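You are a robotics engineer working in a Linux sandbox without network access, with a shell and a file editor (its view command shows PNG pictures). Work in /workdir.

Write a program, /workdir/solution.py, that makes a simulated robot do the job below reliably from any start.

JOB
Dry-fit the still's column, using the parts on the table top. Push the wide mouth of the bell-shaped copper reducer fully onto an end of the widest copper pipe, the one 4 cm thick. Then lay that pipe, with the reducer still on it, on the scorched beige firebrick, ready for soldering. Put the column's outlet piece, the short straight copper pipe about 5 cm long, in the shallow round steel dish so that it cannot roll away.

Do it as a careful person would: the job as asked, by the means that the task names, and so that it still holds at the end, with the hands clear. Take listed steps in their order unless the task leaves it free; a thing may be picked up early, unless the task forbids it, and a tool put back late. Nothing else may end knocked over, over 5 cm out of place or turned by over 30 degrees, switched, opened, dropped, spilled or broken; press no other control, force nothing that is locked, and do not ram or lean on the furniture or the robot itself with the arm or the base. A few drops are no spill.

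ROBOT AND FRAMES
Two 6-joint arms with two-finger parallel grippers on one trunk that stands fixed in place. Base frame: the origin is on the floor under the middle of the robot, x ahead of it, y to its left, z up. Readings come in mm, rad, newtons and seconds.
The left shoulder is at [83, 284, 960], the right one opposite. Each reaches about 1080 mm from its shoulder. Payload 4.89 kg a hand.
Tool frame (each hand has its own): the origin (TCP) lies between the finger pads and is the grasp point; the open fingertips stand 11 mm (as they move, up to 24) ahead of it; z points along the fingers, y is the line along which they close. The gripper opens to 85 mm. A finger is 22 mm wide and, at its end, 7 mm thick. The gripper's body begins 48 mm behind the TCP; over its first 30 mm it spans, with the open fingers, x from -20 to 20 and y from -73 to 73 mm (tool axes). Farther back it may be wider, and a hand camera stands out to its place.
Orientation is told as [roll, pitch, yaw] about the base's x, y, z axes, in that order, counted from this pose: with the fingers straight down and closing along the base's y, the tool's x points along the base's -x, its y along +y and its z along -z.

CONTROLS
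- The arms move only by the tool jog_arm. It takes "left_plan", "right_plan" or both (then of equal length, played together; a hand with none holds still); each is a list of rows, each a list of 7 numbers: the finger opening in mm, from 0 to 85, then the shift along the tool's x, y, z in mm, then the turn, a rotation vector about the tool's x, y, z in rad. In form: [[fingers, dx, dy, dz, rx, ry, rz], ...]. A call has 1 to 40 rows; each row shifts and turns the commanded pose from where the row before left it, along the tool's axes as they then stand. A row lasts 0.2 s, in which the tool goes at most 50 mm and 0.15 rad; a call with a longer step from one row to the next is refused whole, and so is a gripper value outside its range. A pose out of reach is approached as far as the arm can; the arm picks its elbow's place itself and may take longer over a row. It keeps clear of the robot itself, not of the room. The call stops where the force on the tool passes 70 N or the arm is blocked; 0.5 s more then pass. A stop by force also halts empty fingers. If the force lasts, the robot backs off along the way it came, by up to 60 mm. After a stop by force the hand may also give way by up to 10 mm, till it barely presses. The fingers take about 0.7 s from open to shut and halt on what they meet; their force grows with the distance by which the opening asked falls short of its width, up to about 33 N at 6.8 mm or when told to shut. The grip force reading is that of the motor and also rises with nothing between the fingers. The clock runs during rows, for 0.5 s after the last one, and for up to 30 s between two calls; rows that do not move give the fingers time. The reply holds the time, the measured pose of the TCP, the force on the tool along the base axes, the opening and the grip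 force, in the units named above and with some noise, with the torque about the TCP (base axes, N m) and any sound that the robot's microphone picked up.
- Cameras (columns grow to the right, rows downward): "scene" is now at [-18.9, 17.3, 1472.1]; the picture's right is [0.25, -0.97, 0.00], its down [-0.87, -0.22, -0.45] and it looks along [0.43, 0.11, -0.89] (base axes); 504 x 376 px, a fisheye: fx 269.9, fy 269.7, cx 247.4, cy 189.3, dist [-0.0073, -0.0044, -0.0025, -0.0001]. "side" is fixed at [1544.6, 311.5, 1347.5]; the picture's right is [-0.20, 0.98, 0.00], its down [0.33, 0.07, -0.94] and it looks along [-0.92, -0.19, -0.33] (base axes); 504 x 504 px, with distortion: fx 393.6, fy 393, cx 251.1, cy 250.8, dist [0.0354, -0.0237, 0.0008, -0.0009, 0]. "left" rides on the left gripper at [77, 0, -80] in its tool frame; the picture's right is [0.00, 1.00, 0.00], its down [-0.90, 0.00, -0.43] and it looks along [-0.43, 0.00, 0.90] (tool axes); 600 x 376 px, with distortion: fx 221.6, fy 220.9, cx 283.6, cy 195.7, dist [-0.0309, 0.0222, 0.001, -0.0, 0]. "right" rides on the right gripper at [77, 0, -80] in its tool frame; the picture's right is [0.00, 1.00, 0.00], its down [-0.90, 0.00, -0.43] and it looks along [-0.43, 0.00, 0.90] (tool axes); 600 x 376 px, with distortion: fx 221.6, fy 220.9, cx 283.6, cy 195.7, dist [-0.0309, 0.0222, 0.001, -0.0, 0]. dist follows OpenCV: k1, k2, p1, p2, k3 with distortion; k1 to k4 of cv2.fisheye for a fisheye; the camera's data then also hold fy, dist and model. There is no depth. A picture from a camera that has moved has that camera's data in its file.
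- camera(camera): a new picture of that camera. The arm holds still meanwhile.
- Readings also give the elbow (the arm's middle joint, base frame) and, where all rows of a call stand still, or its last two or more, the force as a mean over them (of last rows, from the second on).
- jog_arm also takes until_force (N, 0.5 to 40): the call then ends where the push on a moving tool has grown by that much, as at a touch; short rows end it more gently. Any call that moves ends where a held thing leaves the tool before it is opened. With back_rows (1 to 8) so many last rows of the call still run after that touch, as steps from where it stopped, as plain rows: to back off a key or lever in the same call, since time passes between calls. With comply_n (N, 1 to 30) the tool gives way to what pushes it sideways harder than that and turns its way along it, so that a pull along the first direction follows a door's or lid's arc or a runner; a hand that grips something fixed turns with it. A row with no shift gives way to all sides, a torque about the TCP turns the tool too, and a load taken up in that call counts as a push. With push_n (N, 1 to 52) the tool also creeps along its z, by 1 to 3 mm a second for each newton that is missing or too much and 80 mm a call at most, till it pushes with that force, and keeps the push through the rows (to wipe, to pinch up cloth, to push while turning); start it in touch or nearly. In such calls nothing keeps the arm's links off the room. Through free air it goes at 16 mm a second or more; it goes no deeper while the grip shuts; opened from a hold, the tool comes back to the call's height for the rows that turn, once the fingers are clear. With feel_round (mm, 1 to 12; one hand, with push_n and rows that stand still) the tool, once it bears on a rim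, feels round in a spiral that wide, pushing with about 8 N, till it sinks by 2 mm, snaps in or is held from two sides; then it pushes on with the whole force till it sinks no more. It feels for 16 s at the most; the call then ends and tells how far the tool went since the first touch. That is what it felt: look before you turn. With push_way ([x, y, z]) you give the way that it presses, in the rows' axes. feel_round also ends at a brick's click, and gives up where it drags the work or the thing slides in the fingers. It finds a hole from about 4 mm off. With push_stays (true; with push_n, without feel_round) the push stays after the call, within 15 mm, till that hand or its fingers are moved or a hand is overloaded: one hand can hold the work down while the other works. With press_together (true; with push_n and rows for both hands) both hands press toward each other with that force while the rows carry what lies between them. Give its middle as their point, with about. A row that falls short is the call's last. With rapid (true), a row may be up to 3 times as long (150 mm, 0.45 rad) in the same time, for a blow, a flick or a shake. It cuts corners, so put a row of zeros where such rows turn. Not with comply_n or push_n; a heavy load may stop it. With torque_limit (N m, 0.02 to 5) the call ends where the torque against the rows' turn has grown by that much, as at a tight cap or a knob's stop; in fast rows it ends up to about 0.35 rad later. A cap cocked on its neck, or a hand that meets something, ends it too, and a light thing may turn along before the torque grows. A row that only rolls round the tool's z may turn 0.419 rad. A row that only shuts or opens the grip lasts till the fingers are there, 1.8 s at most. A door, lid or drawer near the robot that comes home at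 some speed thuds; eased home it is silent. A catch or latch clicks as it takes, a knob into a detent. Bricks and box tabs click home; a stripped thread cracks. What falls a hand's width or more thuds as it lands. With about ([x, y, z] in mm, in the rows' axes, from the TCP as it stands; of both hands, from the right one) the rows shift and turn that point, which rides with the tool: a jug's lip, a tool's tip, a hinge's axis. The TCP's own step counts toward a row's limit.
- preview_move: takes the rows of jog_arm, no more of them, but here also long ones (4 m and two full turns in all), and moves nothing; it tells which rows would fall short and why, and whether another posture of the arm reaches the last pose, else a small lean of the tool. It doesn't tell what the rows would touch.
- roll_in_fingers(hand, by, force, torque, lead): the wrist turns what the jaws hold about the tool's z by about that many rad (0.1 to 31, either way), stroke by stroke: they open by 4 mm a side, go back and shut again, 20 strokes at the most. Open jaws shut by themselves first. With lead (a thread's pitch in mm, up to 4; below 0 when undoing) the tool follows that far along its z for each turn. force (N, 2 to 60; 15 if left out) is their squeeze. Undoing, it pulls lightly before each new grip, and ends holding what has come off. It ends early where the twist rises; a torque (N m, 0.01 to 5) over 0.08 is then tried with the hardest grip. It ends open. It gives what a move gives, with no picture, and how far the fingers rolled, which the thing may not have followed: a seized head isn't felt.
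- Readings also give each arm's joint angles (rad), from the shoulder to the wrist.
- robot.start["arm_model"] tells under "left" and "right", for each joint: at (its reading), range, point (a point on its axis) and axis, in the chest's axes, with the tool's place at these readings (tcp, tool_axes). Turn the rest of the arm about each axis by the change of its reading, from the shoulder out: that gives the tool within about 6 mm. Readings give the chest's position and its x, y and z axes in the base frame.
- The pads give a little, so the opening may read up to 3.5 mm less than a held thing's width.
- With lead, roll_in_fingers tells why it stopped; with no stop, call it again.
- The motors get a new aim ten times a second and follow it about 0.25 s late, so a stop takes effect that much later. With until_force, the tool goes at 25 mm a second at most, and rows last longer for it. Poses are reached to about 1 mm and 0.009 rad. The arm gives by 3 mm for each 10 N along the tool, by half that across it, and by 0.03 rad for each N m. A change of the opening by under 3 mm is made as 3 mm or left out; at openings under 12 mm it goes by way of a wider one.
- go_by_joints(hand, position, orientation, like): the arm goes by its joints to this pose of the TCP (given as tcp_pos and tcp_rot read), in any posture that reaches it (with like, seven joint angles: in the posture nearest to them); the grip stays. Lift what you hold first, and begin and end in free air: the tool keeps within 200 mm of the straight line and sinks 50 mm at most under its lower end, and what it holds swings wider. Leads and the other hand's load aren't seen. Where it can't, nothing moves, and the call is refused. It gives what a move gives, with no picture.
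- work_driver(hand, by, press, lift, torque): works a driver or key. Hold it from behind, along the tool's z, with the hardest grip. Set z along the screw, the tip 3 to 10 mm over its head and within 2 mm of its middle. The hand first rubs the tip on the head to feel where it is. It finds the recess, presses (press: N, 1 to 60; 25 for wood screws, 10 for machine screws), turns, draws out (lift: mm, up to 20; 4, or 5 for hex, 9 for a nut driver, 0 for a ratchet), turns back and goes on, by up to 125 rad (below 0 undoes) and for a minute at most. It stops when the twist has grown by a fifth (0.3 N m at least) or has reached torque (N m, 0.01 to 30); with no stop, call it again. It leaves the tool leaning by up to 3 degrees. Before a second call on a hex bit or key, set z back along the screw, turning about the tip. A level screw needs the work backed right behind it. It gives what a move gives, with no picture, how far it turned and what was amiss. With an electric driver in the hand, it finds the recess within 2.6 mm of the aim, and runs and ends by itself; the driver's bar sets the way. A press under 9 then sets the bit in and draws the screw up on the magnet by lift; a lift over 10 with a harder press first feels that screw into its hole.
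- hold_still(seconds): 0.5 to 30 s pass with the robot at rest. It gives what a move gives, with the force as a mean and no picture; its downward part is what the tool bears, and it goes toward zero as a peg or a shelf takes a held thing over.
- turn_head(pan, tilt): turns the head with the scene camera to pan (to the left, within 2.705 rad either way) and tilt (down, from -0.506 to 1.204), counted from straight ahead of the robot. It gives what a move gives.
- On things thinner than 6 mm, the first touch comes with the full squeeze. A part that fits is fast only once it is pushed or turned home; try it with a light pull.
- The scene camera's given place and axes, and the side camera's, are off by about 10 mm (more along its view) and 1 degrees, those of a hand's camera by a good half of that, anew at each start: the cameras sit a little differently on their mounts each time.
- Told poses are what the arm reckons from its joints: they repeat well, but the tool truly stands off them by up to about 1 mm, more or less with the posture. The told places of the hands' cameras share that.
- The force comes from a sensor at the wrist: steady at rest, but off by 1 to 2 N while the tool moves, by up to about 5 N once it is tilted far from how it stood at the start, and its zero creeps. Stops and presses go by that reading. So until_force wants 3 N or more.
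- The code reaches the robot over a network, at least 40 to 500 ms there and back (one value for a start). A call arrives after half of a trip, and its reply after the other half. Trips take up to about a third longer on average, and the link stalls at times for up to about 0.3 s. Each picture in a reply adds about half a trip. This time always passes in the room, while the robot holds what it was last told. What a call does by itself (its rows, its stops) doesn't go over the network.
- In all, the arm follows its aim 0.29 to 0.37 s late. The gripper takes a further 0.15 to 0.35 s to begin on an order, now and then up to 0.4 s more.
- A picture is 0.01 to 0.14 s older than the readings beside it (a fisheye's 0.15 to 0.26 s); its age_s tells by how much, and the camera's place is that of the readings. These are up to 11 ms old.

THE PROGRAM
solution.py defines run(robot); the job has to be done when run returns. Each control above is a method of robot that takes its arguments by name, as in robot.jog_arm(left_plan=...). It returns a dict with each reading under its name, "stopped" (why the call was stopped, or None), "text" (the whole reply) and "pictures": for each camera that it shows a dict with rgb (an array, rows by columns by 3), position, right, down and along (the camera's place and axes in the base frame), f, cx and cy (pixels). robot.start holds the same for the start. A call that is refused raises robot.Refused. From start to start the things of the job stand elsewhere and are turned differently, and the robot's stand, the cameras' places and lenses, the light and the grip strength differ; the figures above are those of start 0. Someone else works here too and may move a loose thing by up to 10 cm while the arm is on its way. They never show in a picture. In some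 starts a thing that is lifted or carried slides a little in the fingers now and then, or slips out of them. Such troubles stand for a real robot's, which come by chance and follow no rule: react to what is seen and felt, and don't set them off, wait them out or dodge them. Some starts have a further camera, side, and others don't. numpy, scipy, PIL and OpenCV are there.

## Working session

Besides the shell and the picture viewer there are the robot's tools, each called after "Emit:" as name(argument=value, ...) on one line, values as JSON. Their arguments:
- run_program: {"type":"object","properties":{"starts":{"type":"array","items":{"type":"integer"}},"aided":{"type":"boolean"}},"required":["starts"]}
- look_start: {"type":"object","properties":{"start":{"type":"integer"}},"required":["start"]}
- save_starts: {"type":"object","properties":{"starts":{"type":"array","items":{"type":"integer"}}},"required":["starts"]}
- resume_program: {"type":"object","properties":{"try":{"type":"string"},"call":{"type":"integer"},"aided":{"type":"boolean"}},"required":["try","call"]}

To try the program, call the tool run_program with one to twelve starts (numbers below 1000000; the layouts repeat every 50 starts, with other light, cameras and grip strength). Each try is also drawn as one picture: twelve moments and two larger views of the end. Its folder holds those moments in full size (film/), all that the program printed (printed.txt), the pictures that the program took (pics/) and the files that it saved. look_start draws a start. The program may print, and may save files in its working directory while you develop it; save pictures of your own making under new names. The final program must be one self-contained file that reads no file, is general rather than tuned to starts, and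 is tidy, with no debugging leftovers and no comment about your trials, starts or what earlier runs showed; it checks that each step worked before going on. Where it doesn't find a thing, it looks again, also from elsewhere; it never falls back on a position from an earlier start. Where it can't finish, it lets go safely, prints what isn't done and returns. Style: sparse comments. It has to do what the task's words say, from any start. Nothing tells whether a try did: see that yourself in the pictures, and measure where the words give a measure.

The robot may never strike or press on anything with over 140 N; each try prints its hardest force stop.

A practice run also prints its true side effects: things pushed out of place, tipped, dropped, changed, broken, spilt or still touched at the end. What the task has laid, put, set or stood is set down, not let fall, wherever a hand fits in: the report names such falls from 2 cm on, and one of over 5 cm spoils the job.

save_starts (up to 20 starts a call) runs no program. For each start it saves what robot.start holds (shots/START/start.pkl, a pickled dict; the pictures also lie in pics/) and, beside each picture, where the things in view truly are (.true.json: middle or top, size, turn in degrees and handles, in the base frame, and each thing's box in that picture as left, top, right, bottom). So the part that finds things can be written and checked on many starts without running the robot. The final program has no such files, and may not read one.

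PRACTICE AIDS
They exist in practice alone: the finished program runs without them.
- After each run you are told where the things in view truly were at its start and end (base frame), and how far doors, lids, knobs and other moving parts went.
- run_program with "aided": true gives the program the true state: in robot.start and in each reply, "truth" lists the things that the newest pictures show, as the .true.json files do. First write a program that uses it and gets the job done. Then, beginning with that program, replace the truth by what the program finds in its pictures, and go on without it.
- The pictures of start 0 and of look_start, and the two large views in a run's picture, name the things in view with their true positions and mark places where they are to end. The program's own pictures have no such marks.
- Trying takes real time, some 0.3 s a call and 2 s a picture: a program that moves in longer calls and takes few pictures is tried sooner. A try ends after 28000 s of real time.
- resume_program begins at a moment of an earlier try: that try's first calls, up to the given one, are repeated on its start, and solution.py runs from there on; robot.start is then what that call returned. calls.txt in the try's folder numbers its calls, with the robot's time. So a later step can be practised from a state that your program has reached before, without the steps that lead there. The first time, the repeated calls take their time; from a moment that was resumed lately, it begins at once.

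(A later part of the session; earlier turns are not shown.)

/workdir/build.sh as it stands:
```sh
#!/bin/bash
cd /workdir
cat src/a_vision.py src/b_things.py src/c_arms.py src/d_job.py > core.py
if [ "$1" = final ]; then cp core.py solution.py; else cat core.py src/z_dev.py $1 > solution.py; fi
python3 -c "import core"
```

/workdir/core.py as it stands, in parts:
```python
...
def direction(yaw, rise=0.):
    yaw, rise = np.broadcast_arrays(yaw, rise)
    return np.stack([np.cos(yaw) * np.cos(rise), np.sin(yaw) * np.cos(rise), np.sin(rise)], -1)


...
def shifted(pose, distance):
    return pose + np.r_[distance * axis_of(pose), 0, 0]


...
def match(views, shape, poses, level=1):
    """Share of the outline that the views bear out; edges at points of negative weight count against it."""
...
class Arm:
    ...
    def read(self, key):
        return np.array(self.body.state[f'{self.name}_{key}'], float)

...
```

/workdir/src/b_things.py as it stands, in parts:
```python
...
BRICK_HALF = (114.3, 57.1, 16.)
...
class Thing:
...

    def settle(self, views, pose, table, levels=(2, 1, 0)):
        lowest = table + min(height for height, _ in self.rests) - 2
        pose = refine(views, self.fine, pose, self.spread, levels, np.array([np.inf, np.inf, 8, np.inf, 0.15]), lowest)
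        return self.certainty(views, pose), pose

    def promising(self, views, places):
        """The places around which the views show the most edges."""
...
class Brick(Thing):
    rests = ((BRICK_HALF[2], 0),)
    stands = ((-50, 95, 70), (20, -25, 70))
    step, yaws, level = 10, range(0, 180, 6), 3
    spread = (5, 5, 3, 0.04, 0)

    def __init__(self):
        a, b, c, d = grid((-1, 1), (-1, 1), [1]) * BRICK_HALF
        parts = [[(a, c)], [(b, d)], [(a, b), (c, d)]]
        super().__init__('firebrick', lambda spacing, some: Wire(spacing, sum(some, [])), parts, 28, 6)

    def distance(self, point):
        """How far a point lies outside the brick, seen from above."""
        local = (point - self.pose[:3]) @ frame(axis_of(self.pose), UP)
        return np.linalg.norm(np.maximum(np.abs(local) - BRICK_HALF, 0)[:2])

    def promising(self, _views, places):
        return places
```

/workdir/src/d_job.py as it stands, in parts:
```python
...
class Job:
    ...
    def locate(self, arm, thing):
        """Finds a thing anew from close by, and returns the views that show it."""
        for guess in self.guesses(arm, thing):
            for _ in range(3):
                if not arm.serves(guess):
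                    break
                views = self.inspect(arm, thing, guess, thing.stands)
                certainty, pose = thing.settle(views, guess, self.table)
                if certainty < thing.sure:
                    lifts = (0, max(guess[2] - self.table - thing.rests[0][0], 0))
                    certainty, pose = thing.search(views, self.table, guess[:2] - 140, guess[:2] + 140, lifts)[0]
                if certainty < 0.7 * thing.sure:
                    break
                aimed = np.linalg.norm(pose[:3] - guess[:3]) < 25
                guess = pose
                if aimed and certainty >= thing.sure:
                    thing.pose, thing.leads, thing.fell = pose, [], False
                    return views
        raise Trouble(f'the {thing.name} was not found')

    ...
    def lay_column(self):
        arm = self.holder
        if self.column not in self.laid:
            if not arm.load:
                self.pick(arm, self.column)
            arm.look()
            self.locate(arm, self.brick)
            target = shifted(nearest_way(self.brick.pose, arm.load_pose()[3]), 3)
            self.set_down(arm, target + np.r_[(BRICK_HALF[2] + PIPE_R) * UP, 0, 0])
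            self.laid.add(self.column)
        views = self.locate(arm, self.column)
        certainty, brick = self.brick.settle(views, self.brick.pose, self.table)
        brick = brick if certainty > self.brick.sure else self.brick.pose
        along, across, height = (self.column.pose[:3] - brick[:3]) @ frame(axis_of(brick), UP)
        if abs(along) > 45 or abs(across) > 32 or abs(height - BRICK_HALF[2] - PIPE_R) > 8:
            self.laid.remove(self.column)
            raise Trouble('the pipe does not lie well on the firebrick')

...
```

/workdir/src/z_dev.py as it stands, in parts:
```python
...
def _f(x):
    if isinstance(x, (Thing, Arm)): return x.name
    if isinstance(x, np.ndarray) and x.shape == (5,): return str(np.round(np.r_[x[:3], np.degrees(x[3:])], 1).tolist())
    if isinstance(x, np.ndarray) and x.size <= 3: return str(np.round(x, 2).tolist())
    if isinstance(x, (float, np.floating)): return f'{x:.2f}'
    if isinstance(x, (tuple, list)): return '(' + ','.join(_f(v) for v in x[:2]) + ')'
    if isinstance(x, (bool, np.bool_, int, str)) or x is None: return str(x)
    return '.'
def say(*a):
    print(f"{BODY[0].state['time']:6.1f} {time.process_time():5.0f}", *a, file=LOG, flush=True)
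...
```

View /workdir/tmp/brick2.png

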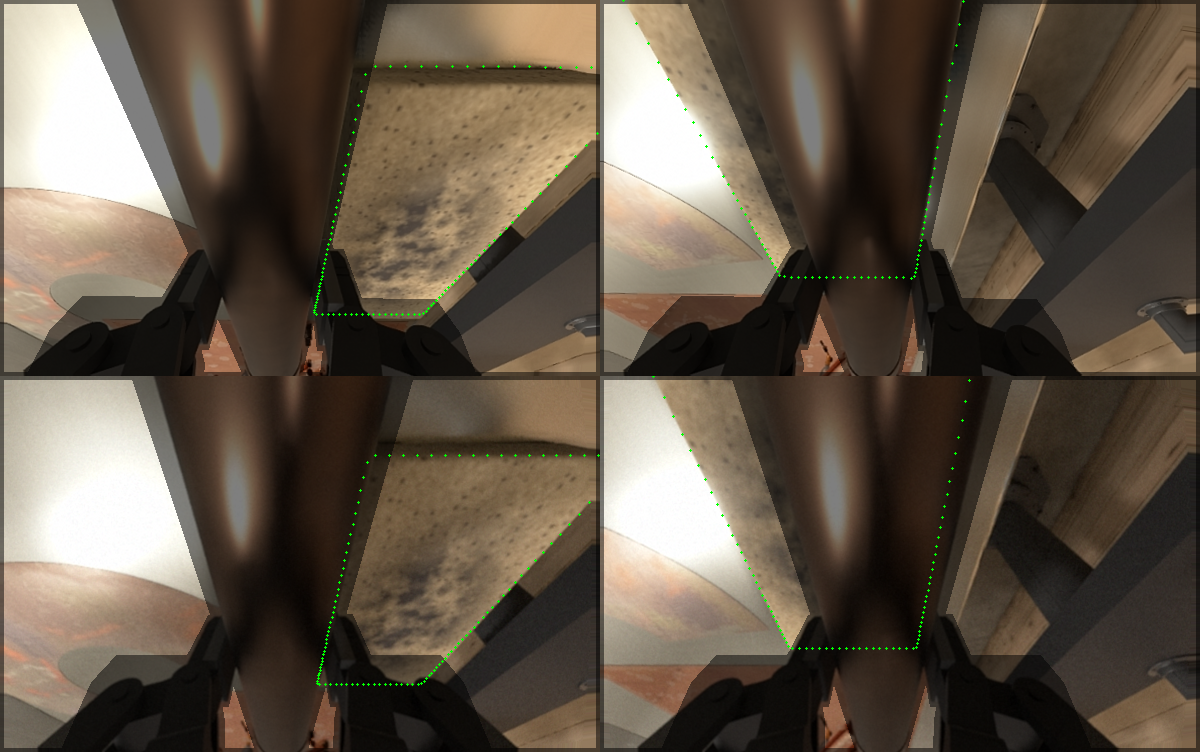

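```bash
cd /workdir && python3 - <<'E'
p='src/b_things.py'; s=open(p).read()
s=s.replace("stands = ((-50, 95, 70), (20, -25, 70))","stands = ((60, 95, 70), (-50, 95, 70), (20, -25, 70))")
old='''        return np.linalg.norm(np.maximum(np.abs(local) - BRICK_HALF, 0)[:2])
'''
new=old+'''
    def settle(self, views, pose, table, levels=(2, 1, 0)):
        """Starts from the best place along its length, since the long edges fit all along."""
        poses = np.array([shifted(pose, s) for s in range(-120, 121, 4)])
        return super().settle(views, poses[np.argmax(match(views, self.fine, poses, 2))], table, levels)
'''
assert old in s; s=s.replace(old,new); open(p,'w').write(s)
p='src/d_job.py'; s=open(p).read()
old='''        views = self.locate(arm, self.column)
        certainty, brick = self.brick.settle(views, self.brick.pose, self.table)
        brick = brick if certainty > self.brick.sure else self.brick.pose
'''
new='''        self.locate(arm, self.column)
        brick = self.brick.pose
'''
assert old in s; s=s.replace(old,new)
old='''        """Finds a thing anew from close by, and returns the views that show it."""'''
new='''        """Finds a thing anew from close by."""'''
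assert old in s; s=s.replace(old,new)
old='''                    thing.pose, thing.leads, thing.fell = pose, [], False
                    return views
'''
new='''                    thing.pose, thing.leads, thing.fell = pose, [], False
                    return
'''
assert old in s; s=s.replace(old,new)
open(p,'w').write(s)
E
grep -n "locate(" src/d_job.py
cat > tmp/inj5.py <<'E'


# ---- dev only: wrong first guess for the brick
_survey = Job.survey
def _moved(self):
    _survey(self)
    rng = np.random.default_rng(int(abs(sum(self.body.robot.start['left_joint angles'])) * 1e4))
    self.brick.pose = self.brick.pose + np.r_[rng.uniform(30, 100) * direction(rng.choice([1, -1]) * np.pi / 2 + rng.uniform(-0.5, 0.5)), rng.uniform(-0.1, 0.1), 0]
    say('TROUBLE moved', self.brick.name, _f(self.brick.pose))
Job.survey = _moved
E
./build.sh tmp/inj5.py && python3 tmp/brick2.py runs/028_start* | cut -c1-100
```

```text
119:    def locate(self, arm, thing):
212:            self.locate(arm, thing)
496:            self.locate(arm, self.brick)
500:        self.locate(arm, self.column)
516:            self.locate(arm, self.dish)
519:        self.locate(arm, self.outlet)
runs/028_start40 [ 549.5 -434.6  904.3]
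  guess -100: 0.32 err    0.0 [0.4, 0.47, 0.25]
  guess  -70: 0.32 err    0.0 [0.4, 0.47, 0.25]
  guess  -35: 0.32 err    0.0 [0.4, 0.47, 0.25]
  guess    0: 0.32 err   -0.0 [0.4, 0.47, 0.25]
  guess   35: 0.32 err    0.0 [0.4, 0.47, 0.25]
  guess   70: 0.34 err    6.0 [0.4, 0.47, 0.28]
  guess  100: 0.34 err    5.9 [0.4, 0.47, 0.28]
runs/028_start48 [ 550.9 -379.7  904.9]
  guess -100: 0.33 err    0.1 [0.46, 0.46, 0.25]
  guess  -70: 0.33 err    0.2 [0.46, 0.46, 0.25]
  guess  -35: 0.33 err    0.1 [0.46, 0.46, 0.25]
  guess    0: 0.33 err    0.1 [0.46, 0.46, 0.25]
  guess   35: 0.33 err    0.1 [0.46, 0.46, 0.25]
  guess   70: 0.33 err    0.1 [0.46, 0.46, 0.25]
  guess  100: 0.33 err    0.1 [0.46, 0.46, 0.25]
runs/028_start75 [ 549.  -380.3  906. ]
  guess -100: 0.35 err   -0.0 [0.45, 0.44, 0.29]
  guess  -70: 0.31 err   -5.0 [0.46, 0.43, 0.24]
  guess  -35: 0.35 err    0.0 [0.45, 0.44, 0.29]
  guess    0: 0.35 err    0.0 [0.44, 0.44, 0.29]
  guess   35: 0.35 err    0.0 [0.44, 0.44, 0.29]
  guess   70: 0.35 err    0.0 [0.44, 0.44, 0.29]
  guess  100: 0.35 err    0.0 [0.44, 0.44, 0.29]
```

Emit:
run_program(starts=[40,48,80])

```text
start 40: the program ran to its end; ended at 287 s after 157 calls; force stops 0; side effects: none; picture: runs/029_start40/film.png
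truly, at the start (base frame, mm): wide copper pipe middle [653.0, -63.0, 911.0], turned -94.0 degrees; firebrick top [550.0, -430.0, 922.0], turned 90.0 degrees; short copper pipe middle [814.0, 180.0, 898.0], turned -5.0 degrees; steel parts dish middle [517.0, 426.0, 912.0], turned -91.0 degrees; medium copper pipe middle [576.0, 192.0, 901.0], turned -23.0 degrees; eighth bend of the large copper sheet middle [678.0, 254.0, 890.0], turned to -0.0 degrees (shut 0.0, open 45.0); 29 cm thin copper pipe middle [638.0, 154.0, 898.0], turned -22.0 degrees; ninth bend of the large copper sheet middle [678.0, 311.0, 890.0], turned to -0.0 degrees (shut 0.0, open 45.0); seventh bend of the large copper sheet middle [678.0, 197.0, 890.0], turned to 0.0 degrees (shut 0.0, open 45.0); first bend of the large copper sheet middle [678.0, -200.0, 890.0], turned to -0.0 degrees (shut 0.0, open 45.0); second bend of the large copper sheet middle [678.0, -143.0, 890.0], turned to -0.0 degrees (shut 0.0, open 45.0); tenth bend of the large copper sheet middle [678.0, 368.0, 890.0], turned to -0.0 degrees (shut 0.0, open 45.0); copper tee middle [677.0, 413.0, 909.0], turned -40.0 degrees; copper tee middle [702.0, 392.0, 902.0], turned -35.0 degrees; third bend of the large copper sheet middle [678.0, -86.0, 890.0], turned to 0.0 degrees (shut 0.0, open 45.0); large copper sheet middle [678.0, 141.0, 890.0], turned 90.0 degrees
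truly, at the end (base frame, mm): wide copper pipe middle [550.0, -425.0, 942.0], turned 0.0 degrees; firebrick top [550.0, -430.0, 922.0], turned 90.0 degrees; short copper pipe middle [516.0, 426.0, 912.0], turned -6.0 degrees; steel parts dish middle [517.0, 426.0, 912.0], turned -91.0 degrees; firebrick middle [550.0, -430.0, 906.0], turned 90.0 degrees; copper reducer coupling middle [550.0, -264.0, 942.0], turned 0.0 degrees; copper tee middle [677.0, 413.0, 909.0], turned -40.0 degrees; eleventh bend of the large copper sheet middle [678.0, 424.0, 890.0], turned to -0.0 degrees (shut 0.0, open 45.0); twelfth bend of the large copper sheet middle [678.0, 481.0, 890.0], turned to -0.0 degrees (shut 0.0, open 45.0); copper tee middle [702.0, 392.0, 902.0], turned -35.0 degrees; tenth bend of the large copper sheet middle [678.0, 368.0, 890.0], turned to -0.0 degrees (shut 0.0, open 45.0); ninth bend of the large copper sheet middle [678.0, 311.0, 890.0], turned to -0.0 degrees (shut 0.0, open 45.0); flat copper ring middle [508.0, 626.0, 890.0], turned 90.0 degrees; right-angle copper elbow middle [769.0, 419.0, 900.0], turned 28.0 degrees; eighth bend of the large copper sheet middle [678.0, 254.0, 890.0], turned to -0.0 degrees (shut 0.0, open 45.0); medium copper pipe middle [576.0, 192.0, 901.0], turned -23.0 degrees
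truly, parts that move: eighth bend of the large copper sheet turns from 0 (shut) to 45 (open) degrees: -0 at the start, -0 to -0 on the way, -0 at the end; ninth bend of the large copper sheet turns from 0 (shut) to 45 (open) degrees: -0 at the start, -0 to -0 on the way, -0 at the end; seventh bend of the large copper sheet turns from 0 (shut) to 45 (open) degrees: 0 at the start, 0 to 0 on the way, 0 at the end; first bend of the large copper sheet turns from 0 (shut) to 45 (open) degrees: -0 at the start, -0 to -0 on the way, -0 at the end; second bend of the large copper sheet turns from 0 (shut) to 45 (open) degrees: -0 at the start, -0 to -0 on the way, -0 at the end; tenth bend of the large copper sheet turns from 0 (shut) to 45 (open) degrees: -0 at the start, -0 to -0 on the way, -0 at the end; third bend of the large copper sheet turns from 0 (shut) to 45 (open) degrees: 0 at the start, 0 to 0 on the way, 0 at the end; sixth bend of the large copper sheet turns from 0 (shut) to 45 (open) degrees: 0 at the start, 0 to 0 on the way, 0 at the end
Done.

start 48: the program ran to its end; ended at 314 s after 165 calls; force stops 0; side effects: none; picture: runs/029_start48/film.png
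truly, at the start (base frame, mm): wide copper pipe middle [653.0, -12.0, 911.0], turned -94.0 degrees; firebrick top [550.0, -380.0, 922.0], turned 90.0 degrees; short copper pipe middle [814.0, 230.0, 898.0], turned -5.0 degrees; steel parts dish middle [529.0, 459.0, 912.0], turned 99.0 degrees; copper tee middle [676.0, 463.0, 909.0], turned -40.0 degrees; medium copper pipe middle [576.0, 242.0, 901.0], turned -23.0 degrees; ninth bend of the large copper sheet middle [677.0, 361.0, 890.0], turned to -0.0 degrees (shut 0.0, open 45.0); tenth bend of the large copper sheet middle [677.0, 418.0, 890.0], turned to -0.0 degrees (shut 0.0, open 45.0); copper tee middle [702.0, 442.0, 902.0], turned -35.0 degrees; eighth bend of the large copper sheet middle [677.0, 304.0, 890.0], turned to -0.0 degrees (shut 0.0, open 45.0); eleventh bend of the large copper sheet middle [677.0, 474.0, 890.0], turned to -0.0 degrees (shut 0.0, open 45.0); seventh bend of the large copper sheet middle [677.0, 248.0, 890.0], turned to 0.0 degrees (shut 0.0, open 45.0); 29 cm thin copper pipe middle [638.0, 204.0, 898.0], turned -22.0 degrees; twelfth bend of the large copper sheet middle [677.0, 531.0, 890.0], turned to -0.0 degrees (shut 0.0, open 45.0); shallow copper elbow middle [767.0, 383.0, 900.0], turned -158.0 degrees; right-angle copper elbow middle [769.0, 469.0, 900.0], turned 28.0 degrees
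truly, at the end (base frame, mm): wide copper pipe middle [551.0, -377.0, 942.0], turned -180.0 degrees; firebrick top [550.0, -380.0, 922.0], turned 90.0 degrees; short copper pipe middle [529.0, 457.0, 912.0], turned -6.0 degrees; steel parts dish middle [529.0, 459.0, 912.0], turned 99.0 degrees; firebrick middle [550.0, -380.0, 906.0], turned 90.0 degrees; copper tee middle [679.0, 461.0, 909.0], turned -39.0 degrees; tenth bend of the large copper sheet middle [677.0, 418.0, 890.0], turned to -0.0 degrees (shut 0.0, open 45.0); copper tee middle [702.0, 442.0, 902.0], turned -35.0 degrees; eleventh bend of the large copper sheet middle [677.0, 474.0, 890.0], turned to -0.0 degrees (shut 0.0, open 45.0); ninth bend of the large copper sheet middle [677.0, 361.0, 890.0], turned to 0.0 degrees (shut 0.0, open 45.0); copper reducer coupling middle [550.0, -216.0, 942.0], turned 0.0 degrees; twelfth bend of the large copper sheet middle [677.0, 531.0, 890.0], turned to -0.0 degrees (shut 0.0, open 45.0); medium copper pipe middle [576.0, 242.0, 902.0], turned -23.0 degrees; eighth bend of the large copper sheet middle [677.0, 304.0, 890.0], turned to -0.0 degrees (shut 0.0, open 45.0); right-angle copper elbow middle [769.0, 469.0, 900.0], turned 28.0 degrees; shallow copper elbow middle [767.0, 383.0, 900.0], turned -158.0 degrees
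truly, parts that move: ninth bend of the large copper sheet turns from 0 (shut) to 45 (open) degrees: -0 at the start, -0 to -0 on the way, 0 at the end; tenth bend of the large copper sheet turns from 0 (shut) to 45 (open) degrees: -0 at the start, -0 to -0 on the way, -0 at the end; eighth bend of the large copper sheet turns from 0 (shut) to 45 (open) degrees: -0 at the start, -0 to -0 on the way, -0 at the end; eleventh bend of the large copper sheet turns from 0 (shut) to 45 (open) degrees: -0 at the start, -0 to -0 on the way, -0 at the end; seventh bend of the large copper sheet turns from 0 (shut) to 45 (open) degrees: 0 at the start, 0 to 0 on the way, 0 at the end; twelfth bend of the large copper sheet turns from 0 (shut) to 45 (open) degrees: -0 at the start, -0 to -0 on the way, -0 at the end; sixth bend of the large copper sheet turns from 0 (shut) to 45 (open) degrees: 0 at the start, 0 to 0 on the way, 0 at the end; fifth bend of the large copper sheet turns from 0 (shut) to 45 (open) degrees: -0 at the start, -0 to -0 on the way, -0 at the end
Done.

start 80: the program ran to its end; ended at 252 s after 151 calls; force stops 0; side effects: none; picture: runs/029_start80/film.png
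truly, at the start (base frame, mm): wide copper pipe middle [703.0, 37.0, 911.0], turned -94.0 degrees; firebrick top [600.0, -330.0, 922.0], turned 90.0 degrees; short copper pipe middle [864.0, 280.0, 898.0], turned -5.0 degrees; steel parts dish middle [594.0, 517.0, 912.0], turned -5.0 degrees; medium copper pipe middle [626.0, 292.0, 901.0], turned -23.0 degrees; 29 cm thin copper pipe middle [688.0, 254.0, 898.0], turned -22.0 degrees
truly, at the end (base frame, mm): wide copper pipe middle [601.0, -327.0, 942.0], turned 0.0 degrees; firebrick top [600.0, -330.0, 922.0], turned 90.0 degrees; short copper pipe middle [593.0, 514.0, 912.0], turned -4.0 degrees; steel parts dish middle [594.0, 517.0, 912.0], turned -5.0 degrees; firebrick middle [600.0, -330.0, 906.0], turned 90.0 degrees; medium copper pipe middle [626.0, 292.0, 901.0], turned -23.0 degrees; ninth bend of the large copper sheet middle [728.0, 411.0, 890.0], turned to -0.0 degrees (shut 0.0, open 45.0); copper tee middle [727.0, 513.0, 909.0], turned -40.0 degrees; tenth bend of the large copper sheet middle [728.0, 468.0, 890.0], turned to -0.0 degrees (shut 0.0, open 45.0); eighth bend of the large copper sheet middle [728.0, 354.0, 890.0], turned to -0.0 degrees (shut 0.0, open 45.0); copper tee middle [752.0, 492.0, 902.0], turned -35.0 degrees; eleventh bend of the large copper sheet middle [728.0, 524.0, 890.0], turned to -0.0 degrees (shut 0.0, open 45.0); 29 cm thin copper pipe middle [688.0, 254.0, 898.0], turned -22.0 degrees; seventh bend of the large copper sheet middle [728.0, 297.0, 890.0], turned to 0.0 degrees (shut 0.0, open 45.0); copper reducer coupling middle [601.0, -166.0, 942.0], turned 0.0 degrees; twelfth bend of the large copper sheet middle [728.0, 581.0, 890.0], turned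 to -0.0 degrees (shut 0.0, open 45.0)
truly, parts that move: fifth bend of the large copper sheet turns from 0 (shut) to 45 (open) degrees: -0 at the start, -0 to -0 on the way, -0 at the end; sixth bend of the large copper sheet turns from 0 (shut) to 45 (open) degrees: 0 at the start, 0 to 0 on the way, 0 at the end; fourth bend of the large copper sheet turns from 0 (shut) to 45 (open) degrees: -0 at the start, -0 to -0 on the way, -0 at the end; third bend of the large copper sheet turns from 0 (shut) to 45 (open) degrees: 0 at the start, 0 to 0 on the way, 0 at the end; first bend of the large copper sheet turns from 0 (shut) to 45 (open) degrees: -0 at the start, -0 to -0 on the way, -0 at the end; tenth bend of the large copper sheet turns from 0 (shut) to 45 (open) degrees: -0 at the start, -0 to -0 on the way, -0 at the end; ninth bend of the large copper sheet turns from 0 (shut) to 45 (open) degrees: -0 at the start, -0 to -0 on the way, -0 at the end; eleventh bend of the large copper sheet turns from 0 (shut) to 45 (open) degrees: -0 at the start, -0 to -0 on the way, -0 at the end
Done.
```

```bash
cd /workdir && grep -h "firebrick" runs/029_start*/log.txt | cut -c1-150; echo; sed -n '/survey/,/join ->/p' runs/029_start48/log.txt | grep -v -E "shot|press|depth|rest" | cut -c1-170 | head -50
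```

```text
  36.5    44 search -> ((0.62,[550.5, -428.7, 906.6, 89.9, 0.0]),(0.29,[954.7, -656.6, 913.5, 96.3, 0.0])) firebrick
  36.5    46 TROUBLE moved firebrick [558.5, -397.5, 906.6, 88.9, 0.0]
 196.4    50 settle firebrick 0.42 [549.5, -428.6, 904.5, 89.8, 0.0] [0.48, 0.48, 0.54, 0.36] red 0.00
 205.2    51 settle firebrick 0.42 [550.4, -428.7, 904.6, 90.0, 0.0] [0.43, 0.42, 0.41, 0.46] red 0.00
 205.2    51 locate right firebrick -> None [550.4, -428.7, 904.6, 90.0, 0.0]
  41.0    45 search -> ((0.65,[551.8, -379.7, 906.6, 89.9, 0.0]),(0.27,[958.1, -611.3, 914.0, 96.8, 0.0])) firebrick
  41.0    47 TROUBLE moved firebrick [563.3, -351.9, 906.6, 85.8, 0.0]
 215.2    54 settle firebrick 0.43 [550.2, -378.9, 904.9, 89.9, 0.0] [0.47, 0.5, 0.51, 0.38] red 0.00
 224.9    55 settle firebrick 0.42 [551.6, -379.3, 905.7, 89.9, 0.0] [0.43, 0.43, 0.42, 0.44] red 0.00
 224.9    55 locate right firebrick -> None [551.6, -379.3, 905.7, 89.9, 0.0]
  36.0    40 search -> ((0.67,[601.3, -331.2, 905.2, 89.8, 0.0]),(0.18,[1012.8, -561.3, 904.2, 96.4, 0.0])) firebrick
  36.0    42 TROUBLE moved firebrick [591.3, -277.3, 905.2, 92.0, 0.0]
 175.2    46 settle firebrick 0.41 [599.1, -328.8, 904.7, 89.7, 0.0] [0.43, 0.41, 0.48, 0.39] red 0.00
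 182.8    46 settle firebrick 0.47 [600.9, -329.4, 904.8, 89.8, 0.0] [0.48, 0.49, 0.46, 0.47] red 0.00
 182.8    46 locate right firebrick -> None [600.9, -329.4, 904.8, 89.8, 0.0]

  41.0    47 survey -> None table 892.5 mounts ['[81.3, 1.12, -87.65]', '[71.8, 1.74, -71.34]']
  41.0    47 TROUBLE moved firebrick [563.3, -351.9, 906.6, 85.8, 0.0]
  41.0    47 finger_room right wide pipe reducer -> 36.04 
  41.0    47 finger_room left reducer wide pipe -> 29.43 
  83.5    47 settle wide pipe 0.47 [654.8, -12.8, 911.2, -4.2, 0.4] [0.53, 0.54, 0.4, 0.52] red 0.13
  83.5    47 locate right wide pipe -> None [654.8, -12.8, 911.2, -4.2, 0.4]
  85.9    47 still_there wide pipe 0.10 [0.62, 0.38, 0.69]
  93.7    48 settle wide pipe 0.05 [647.5, -28.8, 911.3, -9.3, -1.5] [0.1, 0.1, -0.0, 0.1] red 0.13
  93.7    50 search -> ((0.25,[612.1, -75.3, 911.2, 184.6, -0.3])) wide pipe
 104.0    51 settle wide pipe 0.43 [611.7, -75.3, 911.2, 184.6, -0.5] [0.52, 0.55, 0.49, 0.34] red 0.13
 104.0    51 locate right wide pipe -> None [611.7, -75.3, 911.2, 184.6, -0.5]
 106.5    51 still_there wide pipe 0.48 [1.33, 0.31, 0.08]
 111.2    51 feel_to right [624.69, -74.23, 916.33] 5 -> False [624.5, -74.5, 916.4] F [-1.3, 0.2, 1.2]
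 111.2    51 still_there wide pipe 0.48 [-0.69, 0.55, 0.3]
 120.0    51 lift right wide pipe -> True gap 40.4 gf 32.9 F [-1.1, 0.0, -3.8] T [0.02, -0.19, -0.02]
 120.0    51 pick right wide pipe -> None 
 133.9    51 settle reducer 0.50 [724.6, 63.1, 910.4, 160.4, 19.1] [0.54, 0.52, 0.6, 0.47] red 0.13
 133.9    51 locate left reducer -> None [724.6, 63.1, 910.4, 160.4, 19.1]
 136.2    51 still_there reducer 0.44 [-0.1, -0.34, -0.91]
 140.6    51 feel_to left [709.5, 68.48, 918.0] 5 -> False [709.3, 68.4, 917.8] F [0.3, 0.5, 0.5]
 140.6    52 still_there reducer 0.44 [-0.79, 0.11, -0.34]
 149.3    52 lift left reducer -> True gap 44.0 gf 32.6 F [-0.1, 0.0, -0.8] T [0.0, 0.0, -0.03]
 149.3    52 pick left reducer -> None 
 150.7    52 see_load right -> True [13.6, -0.0, 1.2, 180.1, 15.0]
 150.7    52 see_load left -> True [-16.9, 0.1, 4.3, -0.2, -8.0]
 156.6    52 see_load left -> True [-17.3, -0.0, 4.2, 0.1, -7.5]
 159.2    52 see_load left -> True [-17.4, 0.1, 4.3, -0.2, -7.6]
 159.2    53 find_pipe_end -> ([652.57, -91.6, 967.82],[0.0, 1.0, -0.01]) 
 161.7    53 see_load left -> True [-17.4, 0.1, 4.6, -0.1, -8.4]
 161.7    53 find_pipe_end -> ([652.72, -91.57, 967.62],[0.01, 1.0, -0.01]) 
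 161.7    53 line_up -> ([652.72, -91.57, 967.62],[0.01, 1.0, -0.01]) 
 183.6    54 hook_on [652.72, -91.57, 967.62] [0.01, 1.0, -0.01] 1 -> True 
 191.8    54 heard: snap
 196.9    54 push_home [652.72, -91.57, 967.62] [0.01, 1.0, -0.01] [-0.1, 0.0, -0.8] [-0.02, 0.01, 0.0] -> True 
 200.6    54 join -> None 
```

View /workdir/runs/029_start48/film.png

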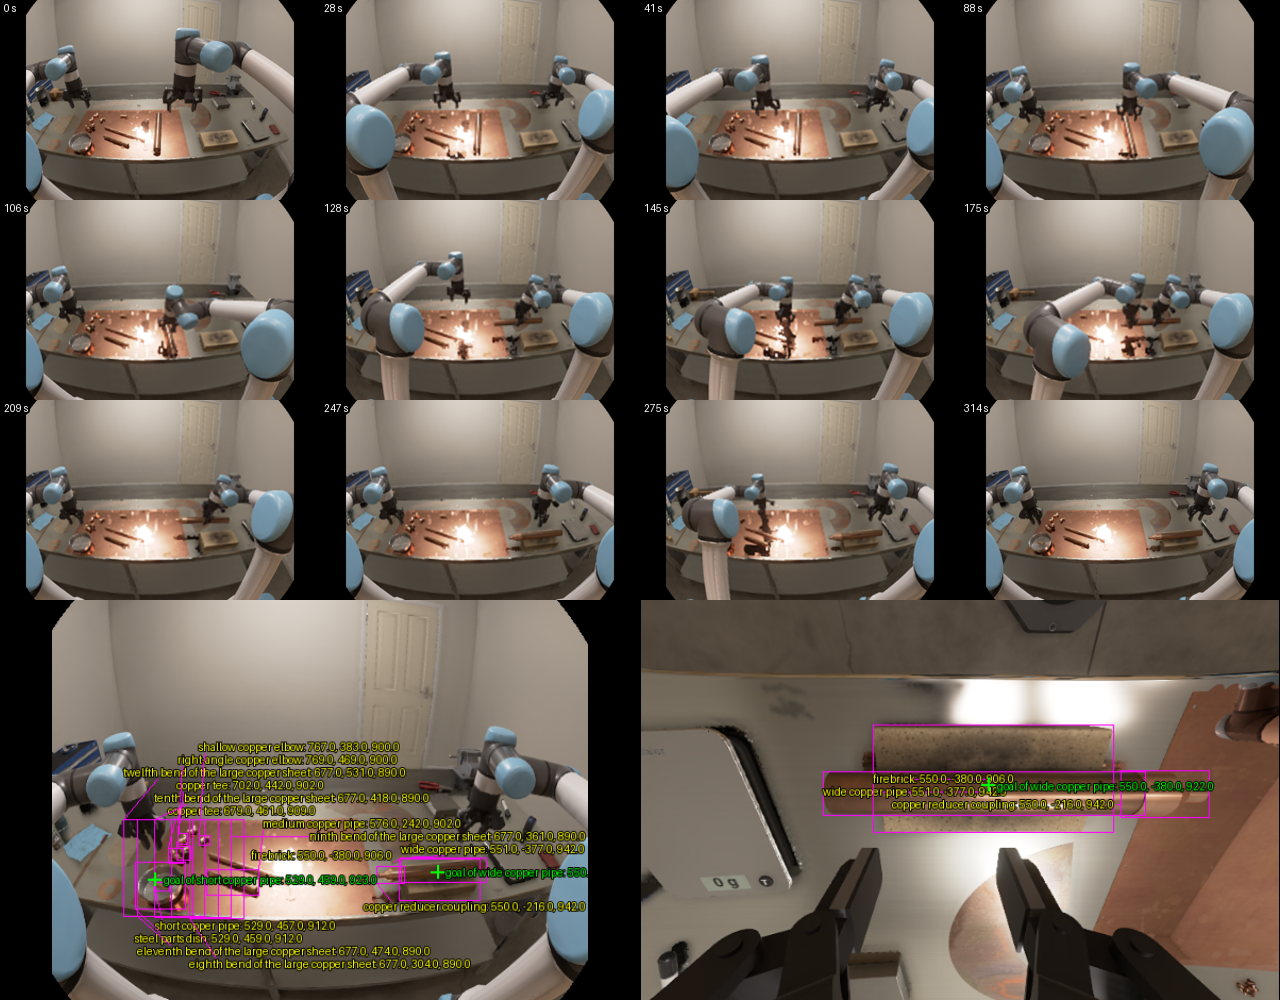

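```bash
cd /workdir && ./build.sh final && cp solution.py tmp/final_030.py && diff tmp/final_026.py solution.py; awk 'length>120' solution.py | wc -l; grep -n -E "open\(|pickle|print\(|truth|import " solution.py; python3 -m pyflakes solution.py 2>&1 | head; ls runs | sed 's/.*start//' | sort -n | uniq | tr '\n' ' '
```

```text
513c513
<     stands = ((60, 95, 70), (20, 0, 70))
---
>     stands = ((60, 95, 70), (-50, 95, 70), (20, -25, 70))
526a527,531
>     def settle(self, views, pose, table, levels=(2, 1, 0)):
>         """Starts from the best place along its length, since the long edges fit all along."""
>         poses = np.array([shifted(pose, s) for s in range(-120, 121, 4)])
>         return super().settle(views, poses[np.argmax(match(views, self.fine, poses, 2))], table, levels)
> 
857c862
<         """Finds a thing anew from close by, and returns the views that show it."""
---
>         """Finds a thing anew from close by."""
873c878
<                     return views
---
>                     return
1237,1239c1242,1243
<         views = self.locate(arm, self.column)
<         certainty, brick = self.brick.settle(views, self.brick.pose, self.table)
<         brick = brick if certainty > self.brick.sure else self.brick.pose
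---
>         self.locate(arm, self.column)
>         brick = self.brick.pose
0
6:import cv2
7:import numpy as np
8:from scipy.ndimage import gaussian_filter1d
9:from scipy.spatial.transform import Rotation as Rot
1306:        print('\n'.join(undone) or 'Done.')
python3.13: No module named pyflakes
0 1 2 3 4 5 6 7 8 9 10 11 12 13 14 15 18 20 23 24 40 41 42 43 44 45 46 47 48 49 66 67 69 71 72 75 76 77 78 79 80 
```

Emit:
run_program(starts=[103,108,114,117,121,126,132,135,139,143])

```text
start 103: the program ran to its end; ended at 354 s after 195 calls; force stops 0; side effects: none; picture: runs/030_start103/film.png
truly, at the start (base frame, mm): wide copper pipe middle [703.0, 37.0, 911.0], turned -94.0 degrees; firebrick top [600.0, -330.0, 922.0], turned 90.0 degrees; short copper pipe middle [864.0, 280.0, 898.0], turned -5.0 degrees; steel parts dish middle [586.0, 514.0, 912.0], turned -17.0 degrees; medium copper pipe middle [626.0, 292.0, 901.0], turned -23.0 degrees; eighth bend of the large copper sheet middle [728.0, 354.0, 890.0], turned to -0.0 degrees (shut 0.0, open 45.0); ninth bend of the large copper sheet middle [728.0, 411.0, 890.0], turned to -0.0 degrees (shut 0.0, open 45.0); 29 cm thin copper pipe middle [688.0, 254.0, 898.0], turned -22.0 degrees; seventh bend of the large copper sheet middle [728.0, 297.0, 890.0], turned to 0.0 degrees (shut 0.0, open 45.0); tenth bend of the large copper sheet middle [728.0, 468.0, 890.0], turned to -0.0 degrees (shut 0.0, open 45.0); copper tee middle [727.0, 513.0, 909.0], turned -40.0 degrees; copper tee middle [752.0, 492.0, 902.0], turned -35.0 degrees; large copper sheet middle [728.0, 241.0, 890.0], turned 90.0 degrees; eleventh bend of the large copper sheet middle [728.0, 524.0, 890.0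], turned to -0.0 degrees (shut 0.0, open 45.0); shallow copper elbow middle [818.0, 433.0, 900.0], turned -158.0 degrees; sixth bend of the large copper sheet middle [728.0, 184.0, 890.0], turned to 0.0 degrees (shut 0.0, open 45.0)
truly, at the end (base frame, mm): wide copper pipe middle [597.0, -327.0, 942.0], turned 0.0 degrees; firebrick top [600.0, -330.0, 922.0], turned 90.0 degrees; short copper pipe middle [585.0, 513.0, 912.0], turned -4.0 degrees; steel parts dish middle [586.0, 514.0, 912.0], turned -17.0 degrees; firebrick middle [600.0, -330.0, 906.0], turned 90.0 degrees; medium copper pipe middle [626.0, 292.0, 901.0], turned -23.0 degrees; ninth bend of the large copper sheet middle [728.0, 411.0, 890.0], turned to -0.0 degrees (shut 0.0, open 45.0); copper tee middle [727.0, 513.0, 909.0], turned -40.0 degrees; tenth bend of the large copper sheet middle [728.0, 468.0, 890.0], turned to -0.0 degrees (shut 0.0, open 45.0); eighth bend of the large copper sheet middle [728.0, 354.0, 890.0], turned to -0.0 degrees (shut 0.0, open 45.0); copper tee middle [752.0, 492.0, 902.0], turned -35.0 degrees; eleventh bend of the large copper sheet middle [728.0, 524.0, 890.0], turned to -0.0 degrees (shut 0.0, open 45.0); 29 cm thin copper pipe middle [688.0, 254.0, 898.0], turned -22.0 degrees; copper reducer coupling middle [598.0, -167.0, 942.0], turned 0.0 degrees; seventh bend of the large copper sheet middle [728.0, 297.0, 890.0], turned to 0.0 degrees (shut 0.0, open 45.0); twelfth bend of the large copper sheet middle [728.0, 581.0, 890.0], turned to -0.0 degrees (shut 0.0, open 45.0)
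truly, parts that move: eighth bend of the large copper sheet turns from 0 (shut) to 45 (open) degrees: -0 at the start, -0 to -0 on the way, -0 at the end; ninth bend of the large copper sheet turns from 0 (shut) to 45 (open) degrees: -0 at the start, -0 to -0 on the way, -0 at the end; seventh bend of the large copper sheet turns from 0 (shut) to 45 (open) degrees: 0 at the start, 0 to 0 on the way, 0 at the end; tenth bend of the large copper sheet turns from 0 (shut) to 45 (open) degrees: -0 at the start, -0 to -0 on the way, -0 at the end; eleventh bend of the large copper sheet turns from 0 (shut) to 45 (open) degrees: -0 at the start, -0 to -0 on the way, -0 at the end; sixth bend of the large copper sheet turns from 0 (shut) to 45 (open) degrees: 0 at the start, 0 to 0 on the way, 0 at the end; fifth bend of the large copper sheet turns from 0 (shut) to 45 (open) degrees: -0 at the start, -0 to -0 on the way, -0 at the end; fourth bend of the large copper sheet turns from 0 (shut) to 45 (open) degrees: -0 at the start, -0 to -0 on the way, -0 at the end
Done.

start 108: the program ran to its end; ended at 263 s after 148 calls; force stops 0; side effects: none; picture: runs/030_start108/film.png
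truly, at the start (base frame, mm): wide copper pipe middle [703.0, -13.0, 911.0], turned -94.0 degrees; firebrick top [600.0, -380.0, 922.0], turned 90.0 degrees; short copper pipe middle [864.0, 230.0, 898.0], turned -5.0 degrees; steel parts dish middle [586.0, 489.0, 912.0], turned 0.0 degrees; medium copper pipe middle [626.0, 242.0, 901.0], turned -23.0 degrees; ninth bend of the large copper sheet middle [728.0, 361.0, 890.0], turned to -0.0 degrees (shut 0.0, open 45.0); 29 cm thin copper pipe middle [688.0, 204.0, 898.0], turned -22.0 degrees; eighth bend of the large copper sheet middle [728.0, 304.0, 890.0], turned to -0.0 degrees (shut 0.0, open 45.0); tenth bend of the large copper sheet middle [728.0, 418.0, 890.0], turned to -0.0 degrees (shut 0.0, open 45.0); copper tee middle [727.0, 463.0, 909.0], turned -40.0 degrees; seventh bend of the large copper sheet middle [728.0, 247.0, 890.0], turned to 0.0 degrees (shut 0.0, open 45.0); copper tee middle [752.0, 442.0, 902.0], turned -35.0 degrees; eleventh bend of the large copper sheet middle [728.0, 474.0, 890.0], turned to -0.0 degrees (shut 0.0, open 45.0); large copper sheet middle [728.0, 191.0, 890.0], turned 90.0 degrees; twelfth bend of the large copper sheet middle [728.0, 531.0, 890.0], turned to -0.0 degrees (shut 0.0, open 45.0); shallow copper elbow middle [818.0, 383.0, 900.0], turned -158.0 degrees
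truly, at the end (base frame, mm): wide copper pipe middle [599.0, -378.0, 942.0], turned 0.0 degrees; firebrick top [600.0, -380.0, 922.0], turned 90.0 degrees; short copper pipe middle [585.0, 488.0, 912.0], turned -7.0 degrees; steel parts dish middle [586.0, 489.0, 912.0], turned 0.0 degrees; firebrick middle [600.0, -380.0, 906.0], turned 90.0 degrees; copper reducer coupling middle [599.0, -217.0, 942.0], turned 0.0 degrees; copper tee middle [727.0, 463.0, 909.0], turned -40.0 degrees; tenth bend of the large copper sheet middle [728.0, 418.0, 890.0], turned to -0.0 degrees (shut 0.0, open 45.0); eleventh bend of the large copper sheet middle [728.0, 474.0, 890.0], turned to -0.0 degrees (shut 0.0, open 45.0); medium copper pipe middle [626.0, 242.0, 901.0], turned -23.0 degrees; copper tee middle [752.0, 442.0, 902.0], turned -35.0 degrees; ninth bend of the large copper sheet middle [728.0, 361.0, 890.0], turned to -0.0 degrees (shut 0.0, open 45.0); twelfth bend of the large copper sheet middle [728.0, 531.0, 890.0], turned to -0.0 degrees (shut 0.0, open 45.0); eighth bend of the large copper sheet middle [728.0, 304.0, 890.0], turned to -0.0 degrees (shut 0.0, open 45.0); flat copper ring middle [558.0, 676.0, 890.0], turned 90.0 degrees; seventh bend of the large copper sheet middle [728.0, 247.0, 890.0], turned to 0.0 degrees (shut 0.0, open 45.0)
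truly, parts that move: ninth bend of the large copper sheet turns from 0 (shut) to 45 (open) degrees: -0 at the start, -0 to -0 on the way, -0 at the end; eighth bend of the large copper sheet turns from 0 (shut) to 45 (open) degrees: -0 at the start, -0 to -0 on the way, -0 at the end; tenth bend of the large copper sheet turns from 0 (shut) to 45 (open) degrees: -0 at the start, -0 to -0 on the way, -0 at the end; seventh bend of the large copper sheet turns from 0 (shut) to 45 (open) degrees: 0 at the start, 0 to 0 on the way, 0 at the end; eleventh bend of the large copper sheet turns from 0 (shut) to 45 (open) degrees: -0 at the start, -0 to -0 on the way, -0 at the end; twelfth bend of the large copper sheet turns from 0 (shut) to 45 (open) degrees: -0 at the start, -0 to -0 on the way, -0 at the end; sixth bend of the large copper sheet turns from 0 (shut) to 45 (open) degrees: 0 at the start, 0 to 0 on the way, 0 at the end; fifth bend of the large copper sheet turns from 0 (shut) to 45 (open) degrees: -0 at the start, -0 to -0 on the way, -0 at the end
Done.

start 114: the program ran to its end; ended at 308 s after 159 calls; force stops 0; side effects: none; picture: runs/030_start114/film.png
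truly, at the start (base frame, mm): wide copper pipe middle [653.0, -13.0, 911.0], turned -94.0 degrees; firebrick top [550.0, -380.0, 922.0], turned 90.0 degrees; short copper pipe middle [814.0, 230.0, 898.0], turned -5.0 degrees; steel parts dish middle [542.0, 456.0, 912.0], turned 7.0 degrees; first bend of the large copper sheet middle [678.0, -150.0, 890.0], turned to -0.0 degrees (shut 0.0, open 45.0); second bend of the large copper sheet middle [678.0, -93.0, 890.0], turned to -0.0 degrees (shut 0.0, open 45.0); third bend of the large copper sheet middle [678.0, -36.0, 890.0], turned to 0.0 degrees (shut 0.0, open 45.0); medium copper pipe middle [576.0, 242.0, 901.0], turned -23.0 degrees; firebrick middle [550.0, -380.0, 906.0], turned 90.0 degrees; fourth bend of the large copper sheet middle [678.0, 21.0, 890.0], turned to -0.0 degrees (shut 0.0, open 45.0); 29 cm thin copper pipe middle [638.0, 204.0, 898.0], turned -22.0 degrees; copper reducer coupling middle [724.0, 64.0, 911.0], turned -109.0 degrees; fifth bend of the large copper sheet middle [678.0, 77.0, 890.0], turned to -0.0 degrees (shut 0.0, open 45.0); eighth bend of the large copper sheet middle [678.0, 304.0, 890.0], turned to -0.0 degrees (shut 0.0, open 45.0); seventh bend of the large copper sheet middle [678.0, 247.0, 890.0], turned to 0.0 degrees (shut 0.0, open 45.0); ninth bend of the large copper sheet middle [678.0, 361.0, 890.0], turned to -0.0 degrees (shut 0.0, open 45.0)
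truly, at the end (base frame, mm): wide copper pipe middle [548.0, -377.0, 942.0], turned 179.0 degrees; firebrick top [550.0, -380.0, 922.0], turned 90.0 degrees; short copper pipe middle [548.0, 455.0, 912.0], turned 170.0 degrees; steel parts dish middle [542.0, 456.0, 912.0], turned 7.0 degrees; firebrick middle [550.0, -380.0, 906.0], turned 90.0 degrees; copper tee middle [679.0, 461.0, 909.0], turned -39.0 degrees; tenth bend of the large copper sheet middle [678.0, 417.0, 890.0], turned to -0.0 degrees (shut 0.0, open 45.0); copper tee middle [702.0, 441.0, 902.0], turned -35.0 degrees; eleventh bend of the large copper sheet middle [678.0, 474.0, 890.0], turned to 0.0 degrees (shut 0.0, open 45.0); ninth bend of the large copper sheet middle [678.0, 361.0, 890.0], turned to -0.0 degrees (shut 0.0, open 45.0); copper reducer coupling middle [550.0, -216.0, 942.0], turned -1.0 degrees; twelfth bend of the large copper sheet middle [678.0, 531.0, 890.0], turned to -0.0 degrees (shut 0.0, open 45.0); medium copper pipe middle [576.0, 242.0, 902.0], turned -23.0 degrees; eighth bend of the large copper sheet middle [678.0, 304.0, 890.0], turned to -0.0 degrees (shut 0.0, open 45.0); right-angle copper elbow middle [769.0, 469.0, 900.0], turned 28.0 degrees; shallow copper elbow middle [768.0, 383.0, 900.0], turned -158.0 degrees
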